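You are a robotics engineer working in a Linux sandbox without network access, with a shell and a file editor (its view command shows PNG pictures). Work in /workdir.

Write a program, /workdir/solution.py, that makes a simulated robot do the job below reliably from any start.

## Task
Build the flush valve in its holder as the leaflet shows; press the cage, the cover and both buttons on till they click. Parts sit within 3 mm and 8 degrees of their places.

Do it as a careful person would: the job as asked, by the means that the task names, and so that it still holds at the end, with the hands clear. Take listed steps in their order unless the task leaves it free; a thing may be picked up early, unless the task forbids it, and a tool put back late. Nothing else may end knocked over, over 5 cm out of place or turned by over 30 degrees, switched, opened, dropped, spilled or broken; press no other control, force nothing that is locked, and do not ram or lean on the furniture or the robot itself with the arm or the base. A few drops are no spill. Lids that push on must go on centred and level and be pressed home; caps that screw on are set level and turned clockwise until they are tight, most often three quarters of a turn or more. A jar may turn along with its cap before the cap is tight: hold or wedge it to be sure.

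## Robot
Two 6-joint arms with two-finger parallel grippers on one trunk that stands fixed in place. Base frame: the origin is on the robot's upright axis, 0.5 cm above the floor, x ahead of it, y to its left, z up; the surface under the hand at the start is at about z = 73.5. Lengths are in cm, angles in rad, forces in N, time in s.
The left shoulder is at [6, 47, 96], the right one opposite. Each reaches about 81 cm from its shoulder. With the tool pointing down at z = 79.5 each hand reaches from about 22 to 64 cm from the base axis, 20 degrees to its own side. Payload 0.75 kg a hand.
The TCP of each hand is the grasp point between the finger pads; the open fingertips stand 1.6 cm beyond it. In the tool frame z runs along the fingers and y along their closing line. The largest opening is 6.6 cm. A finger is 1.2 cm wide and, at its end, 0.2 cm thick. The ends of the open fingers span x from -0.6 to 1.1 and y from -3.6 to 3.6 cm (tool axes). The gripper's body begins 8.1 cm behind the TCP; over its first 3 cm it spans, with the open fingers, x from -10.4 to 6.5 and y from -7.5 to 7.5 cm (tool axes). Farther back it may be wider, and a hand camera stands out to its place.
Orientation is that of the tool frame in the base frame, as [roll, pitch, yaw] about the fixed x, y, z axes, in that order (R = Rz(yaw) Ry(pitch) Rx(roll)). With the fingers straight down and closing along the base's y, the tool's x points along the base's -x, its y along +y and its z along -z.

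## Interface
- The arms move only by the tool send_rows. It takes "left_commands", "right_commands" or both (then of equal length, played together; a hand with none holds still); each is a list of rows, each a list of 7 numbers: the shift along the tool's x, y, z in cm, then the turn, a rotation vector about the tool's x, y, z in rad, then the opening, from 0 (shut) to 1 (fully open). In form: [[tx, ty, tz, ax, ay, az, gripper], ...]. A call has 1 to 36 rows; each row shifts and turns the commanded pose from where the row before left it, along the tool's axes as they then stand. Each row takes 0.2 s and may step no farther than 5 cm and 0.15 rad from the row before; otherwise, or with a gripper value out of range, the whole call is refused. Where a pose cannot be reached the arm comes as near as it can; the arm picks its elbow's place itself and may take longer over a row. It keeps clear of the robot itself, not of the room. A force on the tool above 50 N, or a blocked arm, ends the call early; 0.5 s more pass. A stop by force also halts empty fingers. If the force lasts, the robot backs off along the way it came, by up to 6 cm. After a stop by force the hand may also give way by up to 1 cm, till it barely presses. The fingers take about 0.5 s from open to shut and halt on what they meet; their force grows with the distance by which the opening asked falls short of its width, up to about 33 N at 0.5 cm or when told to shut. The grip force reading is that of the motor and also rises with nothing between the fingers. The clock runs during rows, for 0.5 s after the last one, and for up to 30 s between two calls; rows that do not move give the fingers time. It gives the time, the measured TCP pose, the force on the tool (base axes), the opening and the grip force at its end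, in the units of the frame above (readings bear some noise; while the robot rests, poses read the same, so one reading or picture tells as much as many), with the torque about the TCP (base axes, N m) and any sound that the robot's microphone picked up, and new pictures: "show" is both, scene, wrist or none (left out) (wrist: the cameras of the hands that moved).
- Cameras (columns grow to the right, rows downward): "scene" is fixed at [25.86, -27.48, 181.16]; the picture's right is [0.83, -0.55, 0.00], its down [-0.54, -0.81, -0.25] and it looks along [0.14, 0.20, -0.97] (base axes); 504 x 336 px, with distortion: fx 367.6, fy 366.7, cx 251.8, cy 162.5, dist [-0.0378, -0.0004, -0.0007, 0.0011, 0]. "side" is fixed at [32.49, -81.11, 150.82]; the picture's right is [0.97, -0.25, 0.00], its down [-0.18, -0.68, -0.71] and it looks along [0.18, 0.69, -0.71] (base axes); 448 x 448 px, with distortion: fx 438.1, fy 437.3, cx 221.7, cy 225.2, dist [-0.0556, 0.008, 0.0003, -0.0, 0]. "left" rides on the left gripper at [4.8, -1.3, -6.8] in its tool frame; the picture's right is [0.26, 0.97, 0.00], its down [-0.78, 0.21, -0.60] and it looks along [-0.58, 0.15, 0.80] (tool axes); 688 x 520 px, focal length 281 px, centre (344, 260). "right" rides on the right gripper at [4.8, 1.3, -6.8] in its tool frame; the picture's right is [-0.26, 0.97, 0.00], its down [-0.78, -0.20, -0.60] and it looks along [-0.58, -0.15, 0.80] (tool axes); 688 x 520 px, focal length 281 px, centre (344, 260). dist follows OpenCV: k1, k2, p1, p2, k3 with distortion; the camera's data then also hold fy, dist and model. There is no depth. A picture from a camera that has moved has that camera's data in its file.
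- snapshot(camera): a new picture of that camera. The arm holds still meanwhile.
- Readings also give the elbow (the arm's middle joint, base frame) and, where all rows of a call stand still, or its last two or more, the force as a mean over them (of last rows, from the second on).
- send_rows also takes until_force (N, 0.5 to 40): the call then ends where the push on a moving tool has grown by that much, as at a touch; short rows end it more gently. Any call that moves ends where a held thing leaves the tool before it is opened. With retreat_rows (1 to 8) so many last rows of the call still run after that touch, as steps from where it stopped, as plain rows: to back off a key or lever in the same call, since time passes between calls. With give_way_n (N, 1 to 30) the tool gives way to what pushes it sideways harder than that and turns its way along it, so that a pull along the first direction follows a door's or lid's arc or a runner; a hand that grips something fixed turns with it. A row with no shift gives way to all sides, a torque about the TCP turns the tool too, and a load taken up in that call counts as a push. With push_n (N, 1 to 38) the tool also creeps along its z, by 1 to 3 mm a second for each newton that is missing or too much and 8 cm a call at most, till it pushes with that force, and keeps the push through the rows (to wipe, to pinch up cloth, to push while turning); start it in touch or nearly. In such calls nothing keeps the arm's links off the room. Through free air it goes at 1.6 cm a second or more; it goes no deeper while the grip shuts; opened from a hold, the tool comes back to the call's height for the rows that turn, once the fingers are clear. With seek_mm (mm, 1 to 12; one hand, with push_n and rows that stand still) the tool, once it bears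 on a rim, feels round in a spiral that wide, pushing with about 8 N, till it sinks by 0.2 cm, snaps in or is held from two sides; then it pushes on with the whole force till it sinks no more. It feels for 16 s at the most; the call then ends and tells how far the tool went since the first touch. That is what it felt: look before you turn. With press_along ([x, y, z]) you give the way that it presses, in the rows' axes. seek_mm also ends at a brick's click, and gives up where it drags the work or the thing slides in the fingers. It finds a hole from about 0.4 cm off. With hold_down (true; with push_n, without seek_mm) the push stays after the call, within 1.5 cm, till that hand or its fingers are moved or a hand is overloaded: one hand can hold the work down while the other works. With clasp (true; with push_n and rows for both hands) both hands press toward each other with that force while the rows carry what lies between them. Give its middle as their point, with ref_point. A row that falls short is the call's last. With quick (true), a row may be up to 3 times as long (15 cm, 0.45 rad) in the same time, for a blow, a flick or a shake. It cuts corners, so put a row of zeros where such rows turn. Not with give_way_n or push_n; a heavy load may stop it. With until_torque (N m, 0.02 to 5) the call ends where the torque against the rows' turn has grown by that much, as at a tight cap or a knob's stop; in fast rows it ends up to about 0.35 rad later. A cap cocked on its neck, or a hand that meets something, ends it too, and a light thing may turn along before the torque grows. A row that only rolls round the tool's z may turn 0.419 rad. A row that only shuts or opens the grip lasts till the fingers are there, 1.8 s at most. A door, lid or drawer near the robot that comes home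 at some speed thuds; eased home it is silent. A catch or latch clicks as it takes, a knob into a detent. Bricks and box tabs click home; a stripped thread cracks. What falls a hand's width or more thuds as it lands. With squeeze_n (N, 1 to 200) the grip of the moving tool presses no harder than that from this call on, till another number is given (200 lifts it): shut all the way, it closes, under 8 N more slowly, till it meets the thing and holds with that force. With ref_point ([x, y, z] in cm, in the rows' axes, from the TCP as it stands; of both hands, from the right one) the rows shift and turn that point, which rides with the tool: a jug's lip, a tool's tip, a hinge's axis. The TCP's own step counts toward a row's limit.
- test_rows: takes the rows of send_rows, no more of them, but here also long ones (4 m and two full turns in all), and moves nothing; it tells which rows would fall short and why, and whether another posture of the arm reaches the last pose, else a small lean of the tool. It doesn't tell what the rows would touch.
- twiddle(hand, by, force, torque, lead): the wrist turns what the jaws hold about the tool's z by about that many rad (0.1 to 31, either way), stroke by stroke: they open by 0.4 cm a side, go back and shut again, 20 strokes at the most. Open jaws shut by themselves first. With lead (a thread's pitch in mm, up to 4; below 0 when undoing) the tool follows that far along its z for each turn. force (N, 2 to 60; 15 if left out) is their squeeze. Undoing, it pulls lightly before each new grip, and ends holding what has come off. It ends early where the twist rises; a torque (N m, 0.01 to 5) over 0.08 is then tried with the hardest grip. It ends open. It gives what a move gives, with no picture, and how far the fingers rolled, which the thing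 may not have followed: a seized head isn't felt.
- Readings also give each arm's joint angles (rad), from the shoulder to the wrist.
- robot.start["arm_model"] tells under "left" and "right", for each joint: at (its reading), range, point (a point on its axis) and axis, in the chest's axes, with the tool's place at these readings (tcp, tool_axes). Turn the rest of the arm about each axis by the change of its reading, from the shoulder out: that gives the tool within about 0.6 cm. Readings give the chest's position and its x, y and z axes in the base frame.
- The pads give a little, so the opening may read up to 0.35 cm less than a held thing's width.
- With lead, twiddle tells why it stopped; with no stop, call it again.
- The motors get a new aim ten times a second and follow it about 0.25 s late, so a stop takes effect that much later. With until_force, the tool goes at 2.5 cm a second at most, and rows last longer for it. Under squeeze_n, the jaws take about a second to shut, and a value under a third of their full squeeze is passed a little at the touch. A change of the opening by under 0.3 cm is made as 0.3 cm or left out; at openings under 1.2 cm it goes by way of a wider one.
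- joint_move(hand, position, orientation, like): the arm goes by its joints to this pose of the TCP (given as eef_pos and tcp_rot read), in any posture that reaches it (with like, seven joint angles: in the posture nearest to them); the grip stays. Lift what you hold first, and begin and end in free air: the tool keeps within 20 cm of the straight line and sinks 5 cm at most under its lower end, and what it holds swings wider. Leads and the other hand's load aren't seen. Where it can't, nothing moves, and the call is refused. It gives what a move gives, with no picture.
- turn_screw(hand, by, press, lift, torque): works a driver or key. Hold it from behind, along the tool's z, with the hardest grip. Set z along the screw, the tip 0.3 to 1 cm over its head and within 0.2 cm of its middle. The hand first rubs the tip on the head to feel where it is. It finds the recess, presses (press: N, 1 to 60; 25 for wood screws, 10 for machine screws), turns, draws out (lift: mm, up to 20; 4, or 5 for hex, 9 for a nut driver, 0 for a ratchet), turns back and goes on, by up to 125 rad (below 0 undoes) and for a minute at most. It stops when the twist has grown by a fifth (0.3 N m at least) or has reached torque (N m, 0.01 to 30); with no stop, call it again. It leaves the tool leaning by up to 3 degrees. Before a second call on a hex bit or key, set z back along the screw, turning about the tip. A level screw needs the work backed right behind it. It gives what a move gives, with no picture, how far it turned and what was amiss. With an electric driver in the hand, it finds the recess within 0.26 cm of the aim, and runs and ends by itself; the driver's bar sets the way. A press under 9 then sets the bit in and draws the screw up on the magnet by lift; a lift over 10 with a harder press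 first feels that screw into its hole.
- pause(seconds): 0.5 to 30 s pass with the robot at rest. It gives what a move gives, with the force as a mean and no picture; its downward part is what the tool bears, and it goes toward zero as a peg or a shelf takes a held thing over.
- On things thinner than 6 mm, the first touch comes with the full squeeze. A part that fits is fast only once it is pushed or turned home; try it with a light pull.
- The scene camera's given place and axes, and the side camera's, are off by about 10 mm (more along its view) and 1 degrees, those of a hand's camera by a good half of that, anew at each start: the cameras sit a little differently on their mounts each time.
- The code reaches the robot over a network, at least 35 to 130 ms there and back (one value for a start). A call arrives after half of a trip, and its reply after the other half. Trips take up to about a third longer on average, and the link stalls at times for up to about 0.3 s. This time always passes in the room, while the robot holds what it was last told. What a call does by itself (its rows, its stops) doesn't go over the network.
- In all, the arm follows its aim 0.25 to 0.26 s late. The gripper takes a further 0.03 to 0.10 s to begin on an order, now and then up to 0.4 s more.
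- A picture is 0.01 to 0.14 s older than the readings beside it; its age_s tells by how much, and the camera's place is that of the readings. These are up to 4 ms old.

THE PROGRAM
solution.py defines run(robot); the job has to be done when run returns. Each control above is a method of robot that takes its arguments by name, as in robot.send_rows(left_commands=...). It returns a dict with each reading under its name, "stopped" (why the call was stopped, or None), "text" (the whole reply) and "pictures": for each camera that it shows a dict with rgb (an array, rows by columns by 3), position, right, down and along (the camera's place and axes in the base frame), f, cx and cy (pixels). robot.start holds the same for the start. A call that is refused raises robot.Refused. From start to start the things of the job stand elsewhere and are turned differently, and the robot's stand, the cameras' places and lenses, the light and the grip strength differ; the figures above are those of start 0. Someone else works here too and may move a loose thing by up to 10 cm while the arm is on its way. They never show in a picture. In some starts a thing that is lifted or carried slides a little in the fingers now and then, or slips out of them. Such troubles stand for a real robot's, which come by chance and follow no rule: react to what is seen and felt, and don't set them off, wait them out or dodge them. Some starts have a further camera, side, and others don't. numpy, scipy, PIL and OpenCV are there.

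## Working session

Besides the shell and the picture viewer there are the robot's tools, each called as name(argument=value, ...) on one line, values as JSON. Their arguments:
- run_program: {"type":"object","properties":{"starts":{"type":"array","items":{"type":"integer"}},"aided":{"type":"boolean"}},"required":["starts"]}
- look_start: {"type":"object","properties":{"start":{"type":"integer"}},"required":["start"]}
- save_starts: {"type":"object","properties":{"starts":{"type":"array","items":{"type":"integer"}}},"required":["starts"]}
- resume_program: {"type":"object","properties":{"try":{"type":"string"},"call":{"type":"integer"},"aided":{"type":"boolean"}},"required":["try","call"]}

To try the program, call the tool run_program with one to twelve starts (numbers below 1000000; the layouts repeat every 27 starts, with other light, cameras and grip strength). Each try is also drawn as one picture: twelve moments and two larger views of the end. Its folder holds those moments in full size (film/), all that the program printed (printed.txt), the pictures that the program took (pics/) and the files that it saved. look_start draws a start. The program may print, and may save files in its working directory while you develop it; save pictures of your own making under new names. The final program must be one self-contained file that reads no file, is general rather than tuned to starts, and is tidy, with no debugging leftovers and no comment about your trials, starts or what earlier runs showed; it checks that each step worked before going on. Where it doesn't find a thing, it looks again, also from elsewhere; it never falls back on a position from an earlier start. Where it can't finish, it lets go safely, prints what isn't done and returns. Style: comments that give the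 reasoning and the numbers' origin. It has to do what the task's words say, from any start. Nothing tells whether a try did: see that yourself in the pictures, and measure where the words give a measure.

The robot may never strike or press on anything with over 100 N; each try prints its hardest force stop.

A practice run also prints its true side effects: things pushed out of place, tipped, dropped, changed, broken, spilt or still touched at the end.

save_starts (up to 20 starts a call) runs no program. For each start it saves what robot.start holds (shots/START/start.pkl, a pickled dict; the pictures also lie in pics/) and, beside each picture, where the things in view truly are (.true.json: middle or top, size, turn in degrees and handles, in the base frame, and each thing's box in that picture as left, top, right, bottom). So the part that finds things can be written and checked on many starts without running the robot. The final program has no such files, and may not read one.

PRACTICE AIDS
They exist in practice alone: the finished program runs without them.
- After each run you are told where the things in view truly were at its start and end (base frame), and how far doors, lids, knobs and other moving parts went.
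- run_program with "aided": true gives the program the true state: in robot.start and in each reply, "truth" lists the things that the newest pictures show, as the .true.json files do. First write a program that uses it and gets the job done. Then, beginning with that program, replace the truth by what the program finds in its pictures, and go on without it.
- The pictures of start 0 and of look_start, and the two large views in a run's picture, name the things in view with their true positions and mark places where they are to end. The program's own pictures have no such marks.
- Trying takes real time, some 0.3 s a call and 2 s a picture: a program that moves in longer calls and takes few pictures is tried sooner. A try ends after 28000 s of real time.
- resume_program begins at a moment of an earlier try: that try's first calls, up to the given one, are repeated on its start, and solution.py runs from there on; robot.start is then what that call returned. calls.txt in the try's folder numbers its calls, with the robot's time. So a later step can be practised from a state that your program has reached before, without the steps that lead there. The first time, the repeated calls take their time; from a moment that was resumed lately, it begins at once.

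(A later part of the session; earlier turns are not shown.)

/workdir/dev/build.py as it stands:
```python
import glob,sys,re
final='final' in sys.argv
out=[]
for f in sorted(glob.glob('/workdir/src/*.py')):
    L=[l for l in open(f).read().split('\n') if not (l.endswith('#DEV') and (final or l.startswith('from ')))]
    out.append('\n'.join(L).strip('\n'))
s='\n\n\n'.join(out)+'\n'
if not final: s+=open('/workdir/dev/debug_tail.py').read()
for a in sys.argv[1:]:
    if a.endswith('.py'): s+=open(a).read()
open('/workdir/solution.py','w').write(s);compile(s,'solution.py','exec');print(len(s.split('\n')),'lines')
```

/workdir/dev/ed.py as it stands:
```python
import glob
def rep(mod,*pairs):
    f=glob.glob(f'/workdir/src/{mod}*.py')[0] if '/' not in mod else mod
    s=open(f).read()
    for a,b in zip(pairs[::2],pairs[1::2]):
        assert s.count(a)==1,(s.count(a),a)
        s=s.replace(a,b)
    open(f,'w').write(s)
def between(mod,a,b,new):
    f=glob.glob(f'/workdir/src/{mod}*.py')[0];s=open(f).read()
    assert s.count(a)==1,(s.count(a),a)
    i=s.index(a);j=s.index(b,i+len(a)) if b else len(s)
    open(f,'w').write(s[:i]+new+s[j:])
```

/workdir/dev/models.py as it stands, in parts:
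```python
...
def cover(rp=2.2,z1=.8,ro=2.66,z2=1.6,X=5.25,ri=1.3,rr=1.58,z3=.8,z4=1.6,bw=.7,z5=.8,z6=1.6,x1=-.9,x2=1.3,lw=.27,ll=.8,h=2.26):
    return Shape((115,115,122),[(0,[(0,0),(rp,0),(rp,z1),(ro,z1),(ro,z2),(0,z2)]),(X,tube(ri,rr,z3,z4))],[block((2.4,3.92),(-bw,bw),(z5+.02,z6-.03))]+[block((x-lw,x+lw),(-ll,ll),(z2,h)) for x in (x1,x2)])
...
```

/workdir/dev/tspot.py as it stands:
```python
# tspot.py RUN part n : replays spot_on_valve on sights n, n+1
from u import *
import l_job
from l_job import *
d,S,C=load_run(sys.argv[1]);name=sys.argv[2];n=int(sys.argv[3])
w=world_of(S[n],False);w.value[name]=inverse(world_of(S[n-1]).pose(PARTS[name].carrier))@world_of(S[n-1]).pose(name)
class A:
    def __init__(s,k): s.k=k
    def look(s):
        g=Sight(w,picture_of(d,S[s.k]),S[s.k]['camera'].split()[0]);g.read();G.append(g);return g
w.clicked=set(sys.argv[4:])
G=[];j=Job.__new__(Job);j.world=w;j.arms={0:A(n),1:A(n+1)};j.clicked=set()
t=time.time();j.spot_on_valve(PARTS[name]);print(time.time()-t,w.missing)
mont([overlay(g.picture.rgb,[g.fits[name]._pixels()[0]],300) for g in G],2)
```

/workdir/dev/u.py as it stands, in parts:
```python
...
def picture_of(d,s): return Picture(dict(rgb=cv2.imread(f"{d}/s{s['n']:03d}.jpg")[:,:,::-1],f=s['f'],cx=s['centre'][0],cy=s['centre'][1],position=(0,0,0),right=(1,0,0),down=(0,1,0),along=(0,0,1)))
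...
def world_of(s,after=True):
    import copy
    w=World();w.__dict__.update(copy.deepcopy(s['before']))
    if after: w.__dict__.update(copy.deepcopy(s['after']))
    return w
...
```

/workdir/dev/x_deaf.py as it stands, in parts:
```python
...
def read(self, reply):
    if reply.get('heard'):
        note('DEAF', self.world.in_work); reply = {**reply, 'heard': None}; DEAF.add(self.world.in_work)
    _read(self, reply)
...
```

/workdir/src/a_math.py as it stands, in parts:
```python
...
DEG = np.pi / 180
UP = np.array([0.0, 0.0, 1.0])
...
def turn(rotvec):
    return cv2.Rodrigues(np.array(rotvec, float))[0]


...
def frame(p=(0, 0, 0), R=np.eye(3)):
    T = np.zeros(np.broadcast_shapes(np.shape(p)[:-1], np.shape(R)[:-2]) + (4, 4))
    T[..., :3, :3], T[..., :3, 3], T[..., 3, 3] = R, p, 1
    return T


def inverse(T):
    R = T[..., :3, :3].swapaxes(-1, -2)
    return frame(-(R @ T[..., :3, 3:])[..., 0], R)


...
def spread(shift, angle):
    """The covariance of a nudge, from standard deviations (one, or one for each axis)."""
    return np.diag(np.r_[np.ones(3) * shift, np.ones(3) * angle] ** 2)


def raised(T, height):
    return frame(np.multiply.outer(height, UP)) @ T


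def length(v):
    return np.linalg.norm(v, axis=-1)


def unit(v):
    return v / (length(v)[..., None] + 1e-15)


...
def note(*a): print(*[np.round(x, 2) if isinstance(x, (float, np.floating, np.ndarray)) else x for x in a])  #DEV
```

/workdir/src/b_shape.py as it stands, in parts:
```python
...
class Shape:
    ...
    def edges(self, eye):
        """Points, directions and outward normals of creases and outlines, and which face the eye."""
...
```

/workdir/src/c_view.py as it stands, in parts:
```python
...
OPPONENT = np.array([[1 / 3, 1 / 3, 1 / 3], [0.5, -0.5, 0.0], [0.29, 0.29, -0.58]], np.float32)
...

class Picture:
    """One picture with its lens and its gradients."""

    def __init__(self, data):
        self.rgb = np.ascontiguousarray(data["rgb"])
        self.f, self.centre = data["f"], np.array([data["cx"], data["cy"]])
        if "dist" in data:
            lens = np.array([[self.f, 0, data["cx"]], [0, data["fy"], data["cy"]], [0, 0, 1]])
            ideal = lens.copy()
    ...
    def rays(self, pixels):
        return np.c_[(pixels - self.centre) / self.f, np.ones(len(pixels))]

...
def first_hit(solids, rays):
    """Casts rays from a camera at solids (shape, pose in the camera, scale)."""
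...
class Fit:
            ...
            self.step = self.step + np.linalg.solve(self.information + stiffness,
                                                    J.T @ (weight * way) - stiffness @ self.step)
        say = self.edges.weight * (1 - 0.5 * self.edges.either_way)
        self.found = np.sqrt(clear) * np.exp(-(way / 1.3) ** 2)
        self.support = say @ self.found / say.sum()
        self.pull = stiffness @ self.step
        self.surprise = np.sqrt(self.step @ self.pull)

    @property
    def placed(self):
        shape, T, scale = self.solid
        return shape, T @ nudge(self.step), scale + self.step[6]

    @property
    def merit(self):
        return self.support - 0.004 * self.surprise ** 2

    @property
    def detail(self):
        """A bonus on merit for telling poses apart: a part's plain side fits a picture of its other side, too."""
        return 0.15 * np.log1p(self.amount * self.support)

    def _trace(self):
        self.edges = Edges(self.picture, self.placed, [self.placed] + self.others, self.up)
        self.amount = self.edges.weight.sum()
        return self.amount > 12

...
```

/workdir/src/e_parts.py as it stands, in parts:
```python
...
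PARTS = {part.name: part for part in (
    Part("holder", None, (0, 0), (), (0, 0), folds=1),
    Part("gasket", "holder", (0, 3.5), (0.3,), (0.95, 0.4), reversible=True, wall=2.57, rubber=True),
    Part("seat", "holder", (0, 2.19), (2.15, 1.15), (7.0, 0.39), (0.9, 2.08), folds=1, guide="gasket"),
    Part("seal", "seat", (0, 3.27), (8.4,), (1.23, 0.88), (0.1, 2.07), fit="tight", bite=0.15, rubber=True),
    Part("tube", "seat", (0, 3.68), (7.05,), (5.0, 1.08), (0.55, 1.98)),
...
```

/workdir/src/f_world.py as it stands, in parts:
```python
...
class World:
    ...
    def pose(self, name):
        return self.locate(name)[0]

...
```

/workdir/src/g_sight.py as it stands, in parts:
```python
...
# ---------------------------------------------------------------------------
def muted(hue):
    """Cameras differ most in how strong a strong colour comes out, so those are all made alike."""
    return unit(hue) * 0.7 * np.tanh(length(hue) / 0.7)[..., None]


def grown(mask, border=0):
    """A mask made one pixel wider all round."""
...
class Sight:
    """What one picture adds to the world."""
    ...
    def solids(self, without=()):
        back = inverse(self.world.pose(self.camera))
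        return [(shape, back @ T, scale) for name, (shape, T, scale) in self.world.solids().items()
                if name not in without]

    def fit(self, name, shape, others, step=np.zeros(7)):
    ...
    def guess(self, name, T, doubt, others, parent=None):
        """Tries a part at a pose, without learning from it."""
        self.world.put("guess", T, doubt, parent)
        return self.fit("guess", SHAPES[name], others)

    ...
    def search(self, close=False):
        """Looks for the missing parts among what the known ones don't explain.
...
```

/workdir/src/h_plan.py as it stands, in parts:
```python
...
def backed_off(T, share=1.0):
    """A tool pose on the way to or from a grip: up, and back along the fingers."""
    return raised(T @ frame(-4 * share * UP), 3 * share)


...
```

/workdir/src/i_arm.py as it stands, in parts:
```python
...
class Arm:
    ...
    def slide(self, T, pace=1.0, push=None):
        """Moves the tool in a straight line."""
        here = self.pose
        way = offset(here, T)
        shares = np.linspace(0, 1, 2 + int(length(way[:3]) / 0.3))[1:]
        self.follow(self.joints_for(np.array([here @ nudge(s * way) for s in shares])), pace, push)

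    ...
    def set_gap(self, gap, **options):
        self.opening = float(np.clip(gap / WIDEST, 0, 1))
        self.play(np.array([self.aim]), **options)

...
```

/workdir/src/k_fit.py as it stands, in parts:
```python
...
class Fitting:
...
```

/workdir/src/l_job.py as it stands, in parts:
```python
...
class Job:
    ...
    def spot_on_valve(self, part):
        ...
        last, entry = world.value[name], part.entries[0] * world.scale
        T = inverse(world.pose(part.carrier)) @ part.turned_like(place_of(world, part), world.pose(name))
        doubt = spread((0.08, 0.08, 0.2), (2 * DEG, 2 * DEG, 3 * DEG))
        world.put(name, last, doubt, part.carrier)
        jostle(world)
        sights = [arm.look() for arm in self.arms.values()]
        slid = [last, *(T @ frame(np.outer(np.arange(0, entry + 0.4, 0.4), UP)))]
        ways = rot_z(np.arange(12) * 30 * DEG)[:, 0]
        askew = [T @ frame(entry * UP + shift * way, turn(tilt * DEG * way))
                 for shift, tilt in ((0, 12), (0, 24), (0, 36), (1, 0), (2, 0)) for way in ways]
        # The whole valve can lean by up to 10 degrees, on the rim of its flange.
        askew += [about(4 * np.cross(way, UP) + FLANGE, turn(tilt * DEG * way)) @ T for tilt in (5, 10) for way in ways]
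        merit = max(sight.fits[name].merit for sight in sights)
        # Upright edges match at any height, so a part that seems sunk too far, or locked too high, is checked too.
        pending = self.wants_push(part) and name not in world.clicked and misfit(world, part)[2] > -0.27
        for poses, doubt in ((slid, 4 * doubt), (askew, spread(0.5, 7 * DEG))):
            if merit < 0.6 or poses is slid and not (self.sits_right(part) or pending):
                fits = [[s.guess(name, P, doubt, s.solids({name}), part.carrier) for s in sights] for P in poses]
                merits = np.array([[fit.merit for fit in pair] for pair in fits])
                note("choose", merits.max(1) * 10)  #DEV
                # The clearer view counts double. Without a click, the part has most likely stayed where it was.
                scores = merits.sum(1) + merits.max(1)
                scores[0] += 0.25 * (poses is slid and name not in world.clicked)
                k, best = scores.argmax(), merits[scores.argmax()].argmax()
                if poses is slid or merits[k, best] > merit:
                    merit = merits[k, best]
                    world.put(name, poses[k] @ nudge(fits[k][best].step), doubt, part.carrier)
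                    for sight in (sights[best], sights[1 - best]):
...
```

```bash
cd /workdir && cat > /tmp/e.py <<'EOF'
from ed import *
rep('c_view', '''    def _trace(self):
''', '''    @property
    def hue_error(self):
        """How unlike the solid's hue the pixels are that it should cover."""
        pixel = self.edges.pixel
        grid = np.stack(np.meshgrid(*np.linspace(pixel.min(0), pixel.max(0), 16).T), -1).reshape(-1, 2)
        grid = grid[first_hit([self.placed] + self.others, self.picture.rays(grid))[1] == 0].astype(int)
        hues = np.log(self.picture.rgb[grid[:, 1], grid[:, 0]] + 8.0) @ OPPONENT[1:].T
        return length(muted(np.median(hues, 0)) - muted(OPPONENT[1:] @ self.solid[0].colour)) if len(grid) else 0

    def _trace(self):
''')
txt='''def muted(hue):
    """Cameras differ most in how strong a strong colour comes out, so those are all made alike."""
    return unit(hue) * 0.7 * np.tanh(length(hue) / 0.7)[..., None]


'''
rep('g_sight', txt, '')
rep('c_view', 'class Picture:', txt+'class Picture:')
EOF
dev/py /tmp/e.py; sed -n 1,30p src/c_view.py; cat dev/u.py | head -50
cat > dev/hues.py <<'EOF'
from u import *
from g_sight import *
import re
out=collections.defaultdict(list)
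for d in sorted(sum([glob.glob(f'/workdir/runs/{r}*') for r in sys.argv[1:]],[])):
    S,C=pickle.load(open(d+'/log.pkl','rb'));last=[]
    for l in open(d+'/log.txt'):
        w=l.split()
        if len(w)<2: continue
        if w[1]=='==': part=' '.join(w[2:])
        if w[1].startswith('#'): last.append(int(w[1][1:]))
        if w[1]=='placed' and part in PARTS:
            for n in last[-2:]:
                wd=world_of(S[n]);g=Sight(wd,picture_of(d,S[n]),S[n]['camera'].split()[0])
                f=g.guess(part,wd.pose(part),spread(.05,DEG),g.solids({part}))
                if f.merit>.45: out[part].append((round(float(f.hue_error),2),d[-3:],n))
for k,v in out.items():
    v.sort();print(k,len(v),v[len(v)//2][0],v[-3:])
EOF
time dev/py dev/hues.py 046 047 045
```

```text
from b_shape import *  #DEV


# ---------------------------------------------------------------------------
# Pictures, and the edges that a solid should show in them.
# ---------------------------------------------------------------------------
# Brightness and two colour differences, from red, green and blue.
OPPONENT = np.array([[1 / 3, 1 / 3, 1 / 3], [0.5, -0.5, 0.0], [0.29, 0.29, -0.58]], np.float32)
# The kind of colour that lies behind an outline; only the sense of the step to it is used.
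BACKDROP = (120, 102, 86)


def muted(hue):
    """Cameras differ most in how strong a strong colour comes out, so those are all made alike."""
    return unit(hue) * 0.7 * np.tanh(length(hue) / 0.7)[..., None]


class Picture:
    """One picture with its lens and its gradients."""

    def __init__(self, data):
        self.rgb = np.ascontiguousarray(data["rgb"])
        self.f, self.centre = data["f"], np.array([data["cx"], data["cy"]])
        if "dist" in data:
            lens = np.array([[self.f, 0, data["cx"]], [0, data["fy"], data["cy"]], [0, 0, 1]])
            ideal = lens.copy()
            ideal[1, 1] = self.f
            self.rgb = cv2.undistort(self.rgb, lens, np.array(data["dist"], float), None, ideal)
        self.size = np.array(self.rgb.shape[1::-1])
        self.given = frame(data["position"], Rotation.from_matrix(
import sys; sys.path[:0]=['/workdir/dev','/workdir/src']
import json,os,time,glob,pickle
from mont import *
from h_plan import *
np.set_printoptions(precision=2,suppress=True,linewidth=170)
NAMES={'tank gasket':'gasket','valve seat':'seat','valve seal':'seal','lift tube':'tube','green float':'green float','blue float':'blue float','overflow pipe':'pipe','overflow funnel':'funnel','valve cage':'cage','top cover':'cover','big button':'big button','small button':'small button'}
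def tool(r,h): return frame(r[h+'_eef_pos'],Rotation.from_euler('xyz',r[h+'_tcp_rot']).as_matrix())
def feed(w,r):
    for h in SHOULDER: w.read_arm(h,joints_for(inverse(SHOULDER[h])@tool(r,h)),r[h+'_finger_gap'])
def fresh(r):
    w=World();feed(w,r)
    for h in SHOULDER: w.put(h+' camera',inverse(tool(r,h))@Picture(r['pictures'][h]).given,spread((.35,.35,.7),.4*DEG),h)
    return w
def truths(s):
    tr={}
    for f in glob.glob(f'/workdir/shots/{s}/pics/*.true.json'):
        j=json.load(open(f))
        for t in (j if isinstance(j,list) else j['things']): tr[NAMES.get(t['name'],t['name'])]=t
    return tr
def overlay(rgb,Ps,S=400,pad=15,box=None):
    P=np.concatenate(Ps if box is None else box); lo=P.min(0)-pad;hi=P.max(0)+pad;c=(lo+hi)/2;k=S/(hi-lo).max()
    A=np.array([[k,0,S/2-k*c[0]],[0,k,S/2-k*c[1]]])
    im=cv2.warpAffine((255*(rgb/255)**0.7).astype(np.uint8),A,(S,S),flags=cv2.INTER_CUBIC)
    for P,col in zip(Ps,[(255,255,0),(0,255,255),(255,0,255),(0,255,0),(255,128,0)]*9):
        for p in P@A[:,:2].T+A[:,2]: cv2.circle(im,tuple((p*16).astype(int)),12,col,-1,cv2.LINE_AA,4)
    return im
def picture_of(d,s): return Picture(dict(rgb=cv2.imread(f"{d}/s{s['n']:03d}.jpg")[:,:,::-1],f=s['f'],cx=s['centre'][0],cy=s['centre'][1],position=(0,0,0),right=(1,0,0),down=(0,1,0),along=(0,0,1)))
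def true_world(w,tr):
    tr={NAMES.get(k,k):t for k,t in tr.items()}
    k=(tr['pipe']['size'][2]+tr['seat']['size'][2]+tr['cage']['size'][2])/(12.08+11.67+9.06)
    z=np.mean([t['centre'][2]-t['size'][2]/2 for n,t in tr.items() if n in PARTS and n!='cage'])
    w.put('scale',np.array([k]),np.eye(1)*.002**2);w.put('robot',frame(-z*UP),spread((0,0,.02),0))
    for n,t in tr.items():
        if n in PARTS and n!='cage':
            T=PARTS[n].resting(rot_z(t['yaw']*DEG),np.array(t['centre']),k);w.put(n,T,w.footing(PARTS[n],T,.03,.3*DEG));w.missing.discard(n)

def load_run(run):
    d=sorted(glob.glob(f'/workdir/runs/*{run}'))[-1]
    return (d,*pickle.load(open(d+'/log.pkl','rb')))
def world_of(s,after=True):
    import copy
    w=World();w.__dict__.update(copy.deepcopy(s['before']))
    if after: w.__dict__.update(copy.deepcopy(s['after']))
    return w
def planner_of(S,n=-1):
    w0=world_of(S[29]);pl=Planner(world_of(S[n]));pl.table=[w0.pose(k)[:2,3] for k in w0.things+list(SHOULDER)]
    return pl
gasket 69 0.03 [(0.08, '468', 45), (0.12, '466', 42), (0.13, '442', 42)]
seat 56 0.04 [(0.09, '466', 62), (0.13, '442', 59), (0.13, '466', 63)]
seal 91 0.13 [(0.21, '440', 88), (0.21, '440', 97), (0.21, '445', 71)]
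tube 60 0.05 [(0.11, '467', 102), (0.15, '466', 89), (0.17, '442', 85)]
green float 60 0.15 [(0.22, '460', 115), (0.23, '452', 135), (0.24, '466', 102)]
blue float 60 0.14 [(0.25, '456', 148), (0.26, '442', 111), (0.27, '466', 115)]
cage 70 0.05 [(0.12, '442', 132), (0.14, '466', 132), (0.15, '442', 143)]
pipe 66 0.05 [(0.13, '468', 152), (0.15, '442', 158), (0.15, '466', 147)]
cover 69 0.04 [(0.12, '442', 179), (0.13, '442', 190), (0.13, '466', 164)]
funnel 60 0.19 [(0.29, '440', 231), (0.3, '453', 193), (0.31, '442', 203)]
big button 75 0.04 [(0.13, '432', 244), (0.14, '441', 245), (0.16, '441', 254)]
small button 74 0.04 [(0.12, '442', 256), (0.12, '442', 267), (0.13, '449', 225)]
real	0m35.830s
user	0m33.050s
sys	0m2.200s
```

```bash
cd /workdir && python3 - <<'EOF'
import glob,re
n=0;runs=0
for f in sorted(glob.glob('/workdir/runs/0[234]*/log.txt')):
    L=open(f).read().split('\n');runs+=1;phase='';err=''
    for i,l in enumerate(L):
        w=l.split()
        if len(w)<2: continue
        if w[1]=='==': p=' '.join(w[2:])
        if w[1]=='gap': phase='carry';g=int(w[0]);err=''
        if w[1] in('error','sink'): phase='fit';err=l[:70]
        if w[1]=='!!' and 'left the tool' in l:
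            n+=1
            if phase=='fit': print(f.split('/')[-2],p,int(w[0])-g,re.search(r'row \d+',l)[0],'|',err)
print(n,runs)
EOF
cat runs/048_start471/pics/122_left.json | head -5; ls runs/048_start471/pics | grep png | sed -n 30,48p | tr '\n' ' '
```

```text
024_start146 seal 25 row 3 | 166 sink 13 [-0.3 2.1 70.2 -8.4 -7. -0.5] [-5.1, 5.7, 15.8] 1.30
042_start430 cover 11 row 6 | 543 error [-3.1 2.9 52.4 0.3 0.4 0.8] [-2.6 2.4 52.4 0.4 0.9 0.5]
046_start452 seal 38 row 7 | 259 sink 17 [ 1.4 0.5 66.4 7.9 -15.4 1.1] [-8.0, -6.4, 20.8] 1.34
43 232
{"position": [49.44, 16.82, 92.45], "right": [0.9659, 0.1805, -0.1857], "down": [0.2085, -0.1168, 0.971], "along": [0.1536, -0.9766, -0.1503], "f": 281.2, "cx": 344.0, "cy": 260.0, "age_s": 0.042}080_right.png 083_left.png 084_right.png 090_left.png 091_right.png 092_left.png 093_right.png 097_left.png 098_right.png 103_left.png 104_right.png 108_left.png 109_right.png 112_left.png 115_left.png 118_left.png 122_left.png 123_right.png 129_left.png 
```

```bash
cd /workdir && cat > /tmp/e.py <<'EOF'
from ed import *
rep('c_view', '''    @property
    def hue_error(self):
        """How unlike the solid's hue the pixels are that it should cover."""
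        pixel = self.edges.pixel
        grid = np.stack(np.meshgrid(*np.linspace(pixel.min(0), pixel.max(0), 16).T), -1).reshape(-1, 2)
        grid = grid[first_hit([self.placed] + self.others, self.picture.rays(grid))[1] == 0].astype(int)
        hues = np.log(self.picture.rgb[grid[:, 1], grid[:, 0]] + 8.0) @ OPPONENT[1:].T
        return length(muted(np.median(hues, 0)) - muted(OPPONENT[1:] @ self.solid[0].colour)) if len(grid) else 0
''','''    @property
    def credit(self):
        """The merit, or nothing if the pixels that the solid should cover have another hue."""
        if self.merit <= 0:
            return 0.0
        pixel = self.edges.pixel
        grid = np.stack(np.meshgrid(*np.linspace(pixel.min(0), pixel.max(0), 16).T), -1).reshape(-1, 2)
        columns, rows = grid[first_hit([self.placed] + self.others, self.picture.rays(grid))[1] == 0].astype(int).T
        hues = muted(np.log(self.picture.rgb[rows, columns] + 8.0) @ OPPONENT[1:].T)
        # Its own pixels are off by up to 0.3, grey ones from a strong colour by 0.45 or more.
        alien = len(hues) and length(np.median(hues, 0) - muted(OPPONENT[1:] @ self.solid[0].colour)) > 0.4
        return 0.0 if alien else self.merit
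''')
rep('l_job', '''        askew = [T @ frame(entry * UP + shift * way, turn(tilt * DEG * way))
                 for shift, tilt in ((0, 12), (0, 24), (0, 36), (1, 0), (2, 0)) for way in ways]
''','''        askew = [T @ frame(entry * UP + shift * way) for shift in (1, 2) for way in ways]
        askew += [T @ frame(entry * UP, turn(tilt * DEG * way)) for tilt in range(12, 90, 12) for way in ways]
''',
'merit = max(sight.fits[name].merit for sight in sights)','merit = max(sight.fits[name].credit for sight in sights)',
'merits = np.array([[fit.merit for fit in pair] for pair in fits])','merits = np.array([[fit.credit for fit in pair] for pair in fits])',
'note("choose", merits.max(1) * 10)  #DEV','note("choose", len(merits), merits.max(1).argsort()[::-1][:4], np.sort(merits.max(1))[::-1][:4] * 10)  #DEV')
EOF
dev/py /tmp/e.py
cat > dev/x_over.py <<'EOF'

# lets some parts fall when they have been brought over their place
_bring = Fitting.bring
DROPPED = set()
def bring(self, hold):
    arm, part = self.arm, self.part
    _bring(self, hold)
    seed = int(abs(arm.robot.start['left_eef_pos'][0] * 1e4 + arm.robot.start['pictures']['left']['rgb'][:9, :9].sum()))
    order = ['seal'] * (seed % 2) + list(np.random.default_rng(seed).permutation(list(PARTS)[1:]))
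    if arm.held and part.name in order[:4] and part.name not in DROPPED and not self.move.threaded:
        DROPPED.add(part.name); note('DROP', part.name, self.error * 10)
        print('DROP', part.name)
        arm.set_gap(arm.width + 1); arm.slide(backed_off(arm.pose, 0.8)); arm.set_gap(0); arm.lost = True
        self.world.value[part.name] = inverse(arm.pose) @ raised(self.move.end, self.entries[0] + 2.5)
Fitting.bring = bring
EOF
python3 dev/build.py dev/x_over.py; grep -n "def backed_off" -A6 src/*.py | cut -c1-170
```

```text
2715 lines
src/h_plan.py:25:def backed_off(T, share=1.0):
src/h_plan.py-26-    """A tool pose on the way to or from a grip: up, and back along the fingers."""
src/h_plan.py-27-    return raised(T @ frame(-4 * share * UP), 3 * share)
src/h_plan.py-28-
src/h_plan.py-29-
src/h_plan.py-30-def lowest(poses, points):
src/h_plan.py-31-    """The heights of a frame's points over the table, for a stack of its poses."""
```

```bash
cd /workdir && dev/py dev/tspot.py 047_start457 cage 165 cage; grep -n "placed" -B2 runs/047_start457/log.txt | sed -n 9,14p | cut -c1-100
```

```text
choose 19 [2 1 0 3] [8.19 8.18 8.09 8.05]
placed [8.18 5.95] [ 1.12  0.18  0.27  0.16 -1.49 -3.13]
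3.2955284118652344 set()
179-190 #96 r 13
180-190 choose [8.9 5.5 5.4 4.5 2.2 2.1 2.3 2.4 2.4 2.4 2. 1.9 2. 2.2 2.8 3.6 6.8 8.6 8.7 8.8 8.8 8.
181:190 placed [8.9 7.3] [0.5 0.3 72.3 4.6 -0.8 0. ]
--
218-228 #105 r 9
219-228 choose [8.3 8.5 8.5 8.4 8.2 2.1 2.2 2.9 2.8 2.7 2.6 2.2 2.2 1.9 2.5 3.1 3.3 3.5 3.3 3.4 3.3 
```

run_program(starts=[471,480,481,482,483,484,485,486,487,488,489,490], aided=true)

```text
start 471: the program ran to its end; ended at 705 s after 386 calls; force stops 0; side effects: none; picture: runs/049_start471/film.png
truly, at the start (base frame, cm): tank gasket middle [34.8, 34.9, 73.7], turned -27.0 degrees; valve seat middle [44.6, 16.0, 78.8], turned 11.0 degrees; valve seal middle [64.7, 8.8, 73.8], turned -128.0 degrees; lift tube middle [51.5, 39.7, 76.7], turned -165.0 degrees; green float middle [43.6, -0.4, 74.2], turned 5.0 degrees; blue float middle [48.5, 24.6, 74.6], turned 101.0 degrees; overflow pipe middle [62.2, -13.9, 78.9], turned -104.0 degrees; overflow funnel middle [37.7, -15.0, 74.6], turned -109.0 degrees; valve cage middle [34.1, 6.4, 75.7], turned 59.0 degrees; top cover middle [51.2, -20.5, 74.3], turned -46.0 degrees; big button middle [54.3, -31.7, 73.9], turned -11.0 degrees; small button middle [60.2, -31.1, 73.9], turned 73.0 degrees
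truly, at the end (base frame, cm): tank gasket middle [50.9, 8.3, 76.9], turned 4.0 degrees; valve seat middle [51.0, 6.5, 80.8], turned -85.0 degrees; valve seal middle [50.9, 8.3, 78.9], turned 179.0 degrees; lift tube middle [50.8, 8.3, 82.2], turned 87.0 degrees; green float middle [50.7, 8.3, 80.8], turned -13.0 degrees; blue float middle [57.4, 7.2, 74.6], turned 158.0 degrees; overflow pipe middle [62.2, -13.9, 78.9], turned -104.0 degrees; overflow funnel middle [37.7, -15.0, 74.6], turned -109.0 degrees; valve cage middle [34.1, 6.4, 75.7], turned 59.0 degrees; top cover middle [51.2, -20.5, 74.3], turned -46.0 degrees; big button middle [54.3, -31.7, 73.9], turned -11.0 degrees; small button middle [60.2, -31.1, 73.9], turned 73.0 degrees
seal: it has turned too far in the fingers
DROP green float
green float: it has left the fingers
DROP blue float
blue float: it has left the fingers
blue float: no grip reaches it
blue float: no grip reaches it
blue float: no grip reaches it
blue float: no grip reaches it
blue float: no grip reaches it
blue float: no grip reaches it
blue float: no grip reaches it
blue float: no grip reaches it
blue float: no grip reaches it
blue float: no grip reaches it
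blue float: no grip reaches it
blue float: no grip reaches it
blue float: no grip reaches it
blue float: no grip reaches it
blue float: no grip reaches it
Not fitted: blue float, cage, pipe, cover, funnel, big button, small button
386 sim 704.50 real 1059.73 pictures 150

start 480: the program ran to its end; ended at 464 s after 213 calls; force stops 0; side effects: none; picture: runs/049_start480/film.png
truly, at the start (base frame, cm): tank gasket middle [59.9, 32.8, 74.7], turned 127.0 degrees; valve seat middle [27.7, 23.3, 79.8], turned -116.0 degrees; valve seal middle [32.9, 41.4, 74.8], turned 31.0 degrees; lift tube middle [48.5, 22.6, 77.7], turned -152.0 degrees; green float middle [77.7, 33.5, 75.2], turned 169.0 degrees; blue float middle [54.4, 44.5, 75.6], turned -73.0 degrees; overflow pipe middle [46.9, -10.2, 80.0], turned -119.0 degrees; overflow funnel middle [36.1, 12.7, 75.6], turned 14.0 degrees; valve cage middle [62.9, -5.0, 76.7], turned 47.0 degrees; top cover middle [54.2, -34.8, 75.4], turned -74.0 degrees; big button middle [31.7, -18.2, 74.9], turned -14.0 degrees; small button middle [53.1, -6.8, 74.9], turned -110.0 degrees
truly, at the end (base frame, cm): tank gasket middle [50.8, 8.4, 77.9], turned 110.0 degrees; valve seat middle [50.8, 6.5, 81.9], turned -92.0 degrees; valve seal middle [62.7, 1.6, 75.0], turned -126.0 degrees; lift tube middle [48.5, 22.6, 77.7], turned -152.0 degrees; green float middle [77.7, 33.5, 75.2], turned 169.0 degrees; blue float middle [54.4, 44.5, 75.6], turned -73.0 degrees; overflow pipe middle [46.9, -10.2, 80.0], turned -119.0 degrees; overflow funnel middle [36.1, 12.7, 75.6], turned 14.0 degrees; valve cage middle [68.0, -4.0, 76.7], turned 14.0 degrees; top cover middle [54.2, -34.8,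 75.4], turned -74.0 degrees; big button middle [31.7, -18.2, 74.9], turned -14.0 degrees; small button middle [53.1, -6.8, 74.9], turned -110.0 degrees
DROP seal
seal: it has left the fingers
seal: no grip reaches it
seal: no grip reaches it
seal: no grip reaches it
seal: no grip reaches it
seal: no grip reaches it
seal: no grip reaches it
seal: no grip reaches it
seal: no grip reaches it
seal: no grip reaches it
seal: no grip reaches it
seal: no grip reaches it
seal: no grip reaches it
seal: no grip reaches it
seal: no grip reaches it
seal: no grip reaches it
Not fitted: seal, tube, green float, blue float, cage, pipe, cover, funnel, big button, small button
213 sim 464.40 real 623.84 pictures 96

start 481: the program ran to its end; ended at 1142 s after 739 calls; force stops 0; side effects: none; picture: runs/049_start481/film.png
truly, at the start (base frame, cm): tank gasket middle [41.4, 10.0, 74.5], turned 172.0 degrees; valve seat middle [41.2, 28.1, 79.7], turned -97.0 degrees; valve seal middle [65.7, -7.2, 74.6], turned -145.0 degrees; lift tube middle [44.5, 18.6, 77.6], turned 89.0 degrees; green float middle [53.8, 24.7, 75.0], turned -105.0 degrees; blue float middle [53.5, 36.7, 75.4], turned 68.0 degrees; overflow pipe middle [48.2, -27.7, 79.9], turned -59.0 degrees; overflow funnel middle [41.9, -17.8, 75.4], turned 126.0 degrees; valve cage middle [62.1, 11.8, 76.5], turned -134.0 degrees; top cover middle [36.9, -5.8, 75.2], turned 128.0 degrees; big button middle [45.6, -42.2, 74.7], turned 61.0 degrees; small button middle [59.9, -6.5, 74.7], turned 14.0 degrees
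truly, at the end (base frame, cm): tank gasket middle [51.6, 4.0, 77.8], turned 110.0 degrees; valve seat middle [51.8, 2.1, 81.8], turned -85.0 degrees; valve seal middle [51.6, 4.0, 79.9], turned -106.0 degrees; lift tube middle [51.7, 4.0, 83.2], turned -58.0 degrees; green float middle [51.7, 4.0, 81.8], turned 83.0 degrees; blue float middle [51.7, 4.0, 84.1], turned -74.0 degrees; overflow pipe middle [52.0, -1.0, 84.6], turned -72.0 degrees; overflow funnel middle [52.0, -1.0, 90.6], turned -141.0 degrees; valve cage middle [51.6, 4.0, 83.1], turned 140.0 degrees; top cover middle [51.8, 2.0, 88.0], turned -85.0 degrees; big button middle [51.5, 4.9, 89.1], turned 95.0 degrees; small button middle [51.7, 2.7, 89.1], turned 95.0 degrees
DROP gasket
gasket: it has left the fingers
DROP tube
tube: it has left the fingers
DROP green float
green float: it has left the fingers
green float: the fingers missed it
DROP cage
cage: it has left the fingers
The valve is built.
739 sim 1142.30 real 2010.73 pictures 238

start 482: the program ran to its end; ended at 853 s after 475 calls; force stops 0; side effects: none; picture: runs/049_start482/film.png
truly, at the start (base frame, cm): tank gasket middle [39.2, 31.4, 74.7], turned 109.0 degrees; valve seat middle [55.4, 46.0, 79.8], turned -148.0 degrees; valve seal middle [39.5, 49.5, 74.8], turned -39.0 degrees; lift tube middle [58.4, 21.1, 77.7], turned 3.0 degrees; green float middle [48.4, -0.9, 75.2], turned 29.0 degrees; blue float middle [59.3, 35.6, 75.6], turned -161.0 degrees; overflow pipe middle [60.3, -8.1, 80.0], turned -106.0 degrees; overflow funnel middle [60.4, -27.2, 75.6], turned 109.0 degrees; valve cage middle [31.8, 11.4, 76.7], turned -139.0 degrees; top cover middle [45.7, -13.5, 75.3], turned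 77.0 degrees; big button middle [64.5, 5.9, 74.9], turned -73.0 degrees; small button middle [60.6, -16.1, 74.9], turned 163.0 degrees
truly, at the end (base frame, cm): tank gasket middle [52.0, 13.4, 77.9], turned -130.0 degrees; valve seat middle [51.9, 11.6, 81.9], turned -91.0 degrees; valve seal middle [52.0, 13.4, 79.8], turned -12.0 degrees; lift tube middle [51.9, 13.4, 83.3], turned 4.0 degrees; green float middle [51.9, 13.4, 81.9], turned -85.0 degrees; blue float middle [51.9, 13.5, 84.2], turned 142.0 degrees; overflow pipe middle [53.1, 4.8, 76.0], turned -56.0 degrees; overflow funnel middle [60.4, -27.2, 75.6], turned 109.0 degrees; valve cage middle [52.0, 13.4, 83.2], turned 44.0 degrees; top cover middle [45.7, -13.5, 75.3], turned 77.0 degrees; big button middle [35.1, -10.1, 74.9], turned -125.0 degrees; small button middle [60.6, -16.1, 74.9], turned 163.0 degrees
DROP seal
seal: it has left the fingers
DROP cage
cage: it has left the fingers
DROP pipe
pipe: it has left the fingers
pipe: no grip reaches it
pipe: no grip reaches it
pipe: no grip reaches it
pipe: no grip reaches it
pipe: no grip reaches it
pipe: no grip reaches it
pipe: no grip reaches it
pipe: no grip reaches it
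pipe: no grip reaches it
pipe: no grip reaches it
pipe: no grip reaches it
pipe: no grip reaches it
pipe: no grip reaches it
Not fitted: pipe, cover, funnel, big button, small button
475 sim 852.70 real 1215.30 pictures 180

start 483: the program ran to its end; ended at 1493 s after 883 calls; force stops 7, the hardest at 66 N; side effects: none; picture: runs/049_start483/film.png
truly, at the start (base frame, cm): tank gasket middle [30.2, 12.1, 74.2], turned -13.0 degrees; valve seat middle [48.6, 34.5, 79.4], turned -60.0 degrees; valve seal middle [59.0, 11.9, 74.2], turned -11.0 degrees; lift tube middle [60.6, 5.8, 77.3], turned 17.0 degrees; green float middle [47.2, 44.1, 74.6], turned 19.0 degrees; blue float middle [40.4, 16.1, 75.0], turned 91.0 degrees; overflow pipe middle [66.7, -22.5, 79.6], turned -66.0 degrees; overflow funnel middle [61.6, -35.4, 75.0], turned -3.0 degrees; valve cage middle [50.5, -40.0, 76.2], turned -151.0 degrees; top cover middle [52.4, -25.7, 74.8], turned 80.0 degrees; big button middle [55.0, -14.0, 74.4], turned 112.0 degrees; small button middle [44.3, -34.6, 74.4], turned -20.0 degrees
truly, at the end (base frame, cm): 
DROP seat
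seat: it has left the fingers
DROP cover
cover: it has left the fingers
DROP funnel
funnel: it has left the fingers
DROP small button
small button: it has left the fingers
small button: it doesn't go in
small button: the left arm fell short (stopped in row 18 (left hand): the force on the tool passed its limit at 50 N (the readings are from after the stop); the commanded pose is now the measured one)
small button: the left arm fell short (stopped in row 6 (left hand): the force on the tool passed its limit at 51 N (the readings are from after the stop); the commanded pose is now the measured one)
small button: the left arm fell short (stopped in row 6 (left hand): the force on the tool passed its limit at 52 N (the readings are from after the stop); the commanded pose is now the measured one)
small button: the left arm fell short (stopped in row 6 (left hand): the force on the tool passed its limit at 59 N (the readings are from after the stop); the commanded pose is now the measured one)
small button: the left arm fell short (stopped in row 6 (left hand): the force on the tool passed its limit at 63 N (the readings are from after the stop); the commanded pose is now the measured one)
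small button: the left arm fell short (stopped in row 6 (left hand): the force on the tool passed its limit at 62 N (the readings are from after the stop); the commanded pose is now the measured one)
small button: the left arm fell short (stopped in row 6 (left hand): the force on the tool passed its limit at 66 N (the readings are from after the stop); the commanded pose is now the measured one)
small button: the fingers missed it
small button: it doesn't show clearly
small button: it doesn't show clearly
small button: it doesn't show clearly
small button: it doesn't show clearly
small button: it doesn't show clearly
Not fitted: small button
883 sim 1493.00 real 3193.19 pictures 296

start 484: the program ran to its end; ended at 915 s after 595 calls; force stops 0; side effects: none; picture: runs/049_start484/film.png
truly, at the start (base frame, cm): tank gasket middle [43.9, 19.4, 74.1], turned 178.0 degrees; valve seat middle [69.6, 43.9, 79.2], turned 89.0 degrees; valve seal middle [39.9, 9.0, 74.2], turned -4.0 degrees; lift tube middle [46.5, 37.2, 77.1], turned 155.0 degrees; green float middle [62.0, 16.6, 74.6], turned 98.0 degrees; blue float middle [36.4, 39.4, 74.9], turned -13.0 degrees; overflow pipe middle [55.0, -16.4, 79.4], turned -103.0 degrees; overflow funnel middle [62.5, -13.0, 74.9], turned 91.0 degrees; valve cage middle [32.9, 7.0, 76.1], turned 46.0 degrees; top cover middle [54.0, -4.4, 74.7], turned 99.0 degrees; big button middle [63.3, -20.8, 74.3], turned 92.0 degrees; small button middle [45.0, -9.6, 74.3], turned 112.0 degrees
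truly, at the end (base frame, cm): tank gasket middle [49.8, 11.3, 77.3], turned 129.0 degrees; valve seat middle [50.0, 9.5, 81.3], turned -83.0 degrees; valve seal middle [49.7, 11.3, 79.2], turned 14.0 degrees; lift tube middle [49.7, 11.3, 82.7], turned 55.0 degrees; green float middle [49.8, 11.3, 81.3], turned 55.0 degrees; blue float middle [49.8, 11.3, 83.6], turned -124.0 degrees; overflow pipe middle [50.4, 6.5, 84.0], turned -103.0 degrees; overflow funnel middle [50.3, 6.5, 90.0], turned 167.0 degrees; valve cage middle [49.8, 11.3, 82.6], turned 53.0 degrees; top cover middle [50.0, 9.3, 87.4], turned -83.0 degrees; big button middle [49.6, 12.2, 88.5], turned 98.0 degrees; small button middle [49.9, 10.1, 88.5], turned 97.0 degrees
DROP seat
seat: it has left the fingers
DROP seal
seal: it has left the fingers
DROP tube
tube: it has left the fingers
DROP cage
cage: it has left the fingers
The valve is built.
595 sim 914.70 real 1646.29 pictures 206

start 485: the program ran to its end; ended at 1081 s after 624 calls; force stops 0; side effects: none; picture: runs/049_start485/film.png
truly, at the start (base frame, cm): tank gasket middle [59.3, 10.5, 74.0], turned 166.0 degrees; valve seat middle [45.3, 28.8, 79.2], turned -2.0 degrees; valve seal middle [36.5, 3.9, 74.1], turned 115.0 degrees; lift tube middle [38.0, 14.2, 77.1], turned 85.0 degrees; green float middle [58.1, -12.7, 74.5], turned -93.0 degrees; blue float middle [46.4, 10.8, 74.9], turned -176.0 degrees; overflow pipe middle [53.2, -22.4, 79.4], turned -93.0 degrees; overflow funnel middle [36.4, -19.2, 74.9], turned -118.0 degrees; valve cage middle [56.5, -40.6, 76.0], turned 44.0 degrees; top cover middle [41.6, -9.5, 74.6], turned -63.0 degrees; big button middle [54.1, -2.4,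 74.2], turned 82.0 degrees; small button middle [59.0, -26.6, 74.2], turned 118.0 degrees
truly, at the end (base frame, cm): tank gasket middle [47.4, 3.0, 77.3], turned 128.0 degrees; valve seat middle [47.4, 1.1, 81.3], turned -89.0 degrees; valve seal middle [47.4, 3.0, 79.3], turned 31.0 degrees; lift tube middle [47.4, 3.0, 82.7], turned 162.0 degrees; green float middle [47.4, 3.0, 81.3], turned -13.0 degrees; blue float middle [47.4, 2.9, 83.6], turned -137.0 degrees; overflow pipe middle [47.4, -1.9, 84.0], turned -69.0 degrees; overflow funnel middle [47.4, -2.0, 90.0], turned 171.0 degrees; valve cage middle [47.4, 3.0, 82.6], turned -132.0 degrees; top cover middle [47.4, 1.0, 87.4], turned -90.0 degrees; big button middle [53.2, 7.9, 74.5], turned 161.0 degrees; small button middle [59.0, -26.6, 74.2], turned 118.0 degrees
DROP seat
seat: it has left the fingers
DROP seal
seal: it has left the fingers
seal: the left arm fell short (stopped in row 1 (left hand): the held thing left the tool; the commanded pose is now the measured one)
DROP blue float
blue float: it has left the fingers
DROP big button
big button: it has left the fingers
big button: the fingers missed it
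big button: no grip reaches it
big button: no grip reaches it
big button: no grip reaches it
big button: no grip reaches it
big button: no grip reaches it
big button: no grip reaches it
big button: no grip reaches it
big button: no grip reaches it
big button: no grip reaches it
big button: no grip reaches it
big button: no grip reaches it
big button: no grip reaches it
big button: no grip reaches it
big button: no grip reaches it
Not fitted: big button, small button
624 sim 1081.00 real 1702.61 pictures 211

start 486: the program ran to its end; ended at 406 s after 197 calls; force stops 0; side effects: none; picture: runs/049_start486/film.png
truly, at the start (base frame, cm): tank gasket middle [37.9, 27.3, 74.0], turned -77.0 degrees; valve seat middle [33.5, -11.0, 79.5], turned -29.0 degrees; valve seal middle [21.2, 15.6, 74.1], turned -152.0 degrees; lift tube middle [48.9, 18.6, 77.3], turned -138.0 degrees; green float middle [43.7, 4.5, 74.5], turned -172.0 degrees; blue float middle [61.9, 26.2, 74.9], turned -7.0 degrees; overflow pipe middle [66.4, -23.4, 79.7], turned -99.0 degrees; overflow funnel middle [39.2, -47.0, 74.9], turned 74.0 degrees; valve cage middle [49.4, -49.3, 76.1], turned -70.0 degrees; top cover middle [45.5, -27.5, 74.7], turned -150.0 degrees; big button middle [46.3, -39.6, 74.2], turned -172.0 degrees; small button middle [40.7, -20.0, 74.2], turned 1.0 degrees
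truly, at the end (base frame, cm): tank gasket middle [49.4, -7.6, 77.5], turned 12.0 degrees; valve seat middle [49.6, -9.6, 81.7], turned -86.0 degrees; valve seal middle [69.5, 0.1, 75.2], turned 178.0 degrees; lift tube middle [48.9, 18.6, 77.3], turned -138.0 degrees; green float middle [43.7, 4.5, 74.5], turned -172.0 degrees; blue float middle [61.9, 26.2, 74.9], turned -7.0 degrees; overflow pipe middle [66.4, -23.4, 79.7], turned -99.0 degrees; overflow funnel middle [39.2, -47.0, 74.9], turned 74.0 degrees; valve cage middle [49.4, -49.3, 76.1], turned -70.0 degrees; top cover middle [45.5, -27.5, 74.7], turned -150.0 degrees; big button middle [46.3, -39.6, 74.2], turned -172.0 degrees; small button middle [40.7, -20.0, 74.2], turned 1.0 degrees
DROP gasket
gasket: it has left the fingers
DROP seal
seal: it has left the fingers
seal: it is nowhere to be seen
Not fitted: seal, tube, green float, blue float, cage, pipe, cover, funnel, big button, small button
197 sim 406.20 real 666.23 pictures 99

start 487: the program ran to its end; ended at 862 s after 591 calls; force stops 0; side effects: none; picture: runs/049_start487/film.png
truly, at the start (base frame, cm): tank gasket middle [31.3, 3.4, 74.2], turned 46.0 degrees; valve seat middle [43.9, 18.5, 79.5], turned -127.0 degrees; valve seal middle [35.4, 40.4, 74.3], turned -32.0 degrees; lift tube middle [54.9, 20.1, 77.3], turned -83.0 degrees; green float middle [32.7, -7.8, 74.7], turned 17.0 degrees; blue float middle [47.7, 31.8, 75.1], turned -3.0 degrees; overflow pipe middle [44.4, -26.9, 79.7], turned -77.0 degrees; overflow funnel middle [48.5, -19.3, 75.1], turned 148.0 degrees; valve cage middle [56.7, -0.9, 76.3], turned 2.0 degrees; top cover middle [62.3, -13.5, 74.9], turned -71.0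 degrees; big button middle [52.6, -40.2, 74.4], turned -23.0 degrees; small button middle [56.3, -28.0, 74.4], turned -168.0 degrees
truly, at the end (base frame, cm): tank gasket middle [47.8, -0.3, 77.5], turned -36.0 degrees; valve seat middle [47.8, -2.3, 81.6], turned -90.0 degrees; valve seal middle [47.8, -0.3, 79.6], turned -16.0 degrees; lift tube middle [47.8, -0.3, 83.1], turned 139.0 degrees; green float middle [47.9, -0.3, 81.6], turned -13.0 degrees; blue float middle [47.8, -0.3, 83.9], turned -130.0 degrees; overflow pipe middle [47.8, -5.4, 84.4], turned 40.0 degrees; overflow funnel middle [47.8, -5.4, 90.6], turned 88.0 degrees; valve cage middle [47.8, -0.3, 83.0], turned 135.0 degrees; top cover middle [47.9, -2.4, 87.9], turned -89.0 degrees; big button middle [47.8, 0.6, 89.0], turned 91.0 degrees; small button middle [47.9, -1.6, 89.0], turned -90.0 degrees
DROP seat
seat: it has left the fingers
DROP green float
green float: it has left the fingers
DROP cage
cage: it has left the fingers
DROP big button
big button: it has left the fingers
The valve is built.
591 sim 862.00 real 1988.32 pictures 198

start 488: the program ran to its end; ended at 396 s after 192 calls; force stops 0; side effects: none; picture: runs/049_start488/film.png
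truly, at the start (base frame, cm): tank gasket middle [31.3, -4.9, 74.1], turned 113.0 degrees; valve seat middle [34.1, 13.8, 79.3], turned -169.0 degrees; valve seal middle [57.3, -4.7, 74.2], turned -164.0 degrees; lift tube middle [44.3, 4.8, 77.2], turned 63.0 degrees; green float middle [39.0, -10.7, 74.6], turned 158.0 degrees; blue float middle [55.4, 5.5, 75.0], turned -127.0 degrees; overflow pipe middle [48.6, -30.4, 79.5], turned -84.0 degrees; overflow funnel middle [55.1, -27.7, 75.0], turned 38.0 degrees; valve cage middle [58.0, -39.7, 76.1], turned 156.0 degrees; top cover middle [52.8, -17.7, 74.8], turned 104.0 degrees; big button middle [65.2, -48.2, 74.3], turned 107.0 degrees; small button middle [34.4, -35.0, 74.3], turned 62.0 degrees
truly, at the end (base frame, cm): tank gasket middle [49.1, -4.4, 77.4], turned 168.0 degrees; valve seat middle [48.9, -6.4, 81.4], turned -93.0 degrees; valve seal middle [48.9, -9.1, 81.0], turned 132.0 degrees; lift tube middle [44.3, 4.8, 77.2], turned 63.0 degrees; green float middle [39.0, -10.7, 74.6], turned 158.0 degrees; blue float middle [55.4, 5.5, 75.0], turned -127.0 degrees; overflow pipe middle [48.6, -30.4, 79.5], turned -84.0 degrees; overflow funnel middle [55.1, -27.7, 75.0], turned 38.0 degrees; valve cage middle [58.0, -39.7, 76.1], turned 156.0 degrees; top cover middle [52.8, -17.7, 74.8], turned 104.0 degrees; big button middle [65.2, -48.2, 74.3], turned 107.0 degrees; small button middle [34.4, -35.0, 74.3], turned 62.0 degrees
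DROP seal
seal: it has left the fingers
seal: it is nowhere to be seen
Not fitted: seal, tube, green float, blue float, cage, pipe, cover, funnel, big button, small button
192 sim 395.60 real 607.09 pictures 97

start 489: the program ran to its end; ended at 851 s after 529 calls; force stops 0; side effects: none; picture: runs/049_start489/film.png
truly, at the start (base frame, cm): tank gasket middle [58.5, 19.2, 74.5], turned -105.0 degrees; valve seat middle [35.0, 3.9, 79.7], turned 108.0 degrees; valve seal middle [55.6, -9.9, 74.6], turned -169.0 degrees; lift tube middle [50.6, 32.3, 77.6], turned 90.0 degrees; green float middle [56.8, 45.1, 75.0], turned -175.0 degrees; blue float middle [47.8, 46.5, 75.4], turned 110.0 degrees; overflow pipe middle [45.7, -10.8, 79.9], turned -65.0 degrees; overflow funnel middle [34.5, -22.3, 75.4], turned -174.0 degrees; valve cage middle [62.7, 3.3, 76.5], turned -167.0 degrees; top cover middle [60.7, -34.8, 75.1], turned 111.0 degrees; big button middle [40.6, -7.5, 74.7], turned -137.0 degrees; small button middle [64.3, -5.0, 74.7], turned -6.0 degrees
truly, at the end (base frame, cm): tank gasket middle [53.7, 7.4, 77.8], turned 171.0 degrees; valve seat middle [53.5, 5.5, 81.8], turned -95.0 degrees; valve seal middle [53.7, 7.4, 79.9], turned 155.0 degrees; lift tube middle [53.7, 7.5, 83.2], turned -6.0 degrees; green float middle [53.6, 7.5, 81.8], turned 176.0 degrees; blue float middle [53.6, 7.5, 84.1], turned 8.0 degrees; overflow pipe middle [53.2, 2.5, 84.6], turned -100.0 degrees; overflow funnel middle [64.1, 1.5, 75.8], turned 61.0 degrees; valve cage middle [53.7, 7.4, 83.1], turned -140.0 degrees; top cover middle [53.5, 5.4, 88.0], turned -95.0 degrees; big button middle [40.6, -7.5, 74.7], turned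 -137.0 degrees; small button middle [64.3, -5.0, 74.7], turned -6.0 degrees
DROP seal
seal: it has left the fingers
DROP cage
cage: it has left the fingers
DROP cover
cover: it has left the fingers
DROP funnel
funnel: it has left the fingers
funnel: no grip reaches it
funnel: no grip reaches it
funnel: no grip reaches it
funnel: no grip reaches it
funnel: no grip reaches it
funnel: no grip reaches it
funnel: no grip reaches it
funnel: no grip reaches it
funnel: no grip reaches it
funnel: no grip reaches it
funnel: no grip reaches it
funnel: no grip reaches it
funnel: no grip reaches it
funnel: no grip reaches it
funnel: no grip reaches it
Not fitted: funnel, big button, small button
529 sim 850.50 real 1547.03 pictures 196

start 490: the program ran to its end; ended at 810 s after 532 calls; force stops 0; side effects: none; picture: runs/049_start490/film.png
truly, at the start (base frame, cm): tank gasket middle [27.1, 19.8, 75.4], turned -39.0 degrees; valve seat middle [39.3, 16.4, 80.8], turned 123.0 degrees; valve seal middle [51.6, 43.1, 75.5], turned -26.0 degrees; lift tube middle [63.7, 21.6, 78.6], turned 36.0 degrees; green float middle [56.5, 22.4, 75.9], turned 2.0 degrees; blue float middle [33.6, 1.1, 76.3], turned 25.0 degrees; overflow pipe middle [47.9, -25.2, 81.0], turned -63.0 degrees; overflow funnel middle [54.0, -49.7, 76.3], turned 11.0 degrees; valve cage middle [55.6, -18.0, 77.5], turned -80.0 degrees; top cover middle [35.2, -9.2, 76.1], turned 25.0 degrees; big button middle [45.7, -13.3, 75.6], turned -136.0 degrees; small button middle [35.8, -19.5, 75.6], turned 151.0 degrees
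truly, at the end (base frame, cm): tank gasket middle [47.3, -0.8, 78.8], turned 20.0 degrees; valve seat middle [47.3, -2.8, 82.9], turned -89.0 degrees; valve seal middle [47.3, -0.8, 80.8], turned 170.0 degrees; lift tube middle [47.3, -0.9, 84.4], turned 24.0 degrees; green float middle [47.3, -0.9, 82.9], turned 24.0 degrees; blue float middle [47.3, -0.9, 85.3], turned 86.0 degrees; overflow pipe middle [47.4, -6.0, 85.8], turned -38.0 degrees; overflow funnel middle [47.4, -6.0, 92.0], turned 98.0 degrees; valve cage middle [47.3, -0.8, 84.3], turned -135.0 degrees; top cover middle [47.3, -2.9, 89.3], turned -89.0 degrees; big button middle [47.2, 0.1, 90.5], turned 92.0 degrees; small button middle [47.3, -2.1, 90.5], turned -88.0 degrees
DROP seat
seat: it has left the fingers
DROP seal
seal: it has left the fingers
DROP cage
cage: it has left the fingers
DROP pipe
pipe: it has left the fingers
The valve is built.
532 sim 809.70 real 1618.96 pictures 190
```

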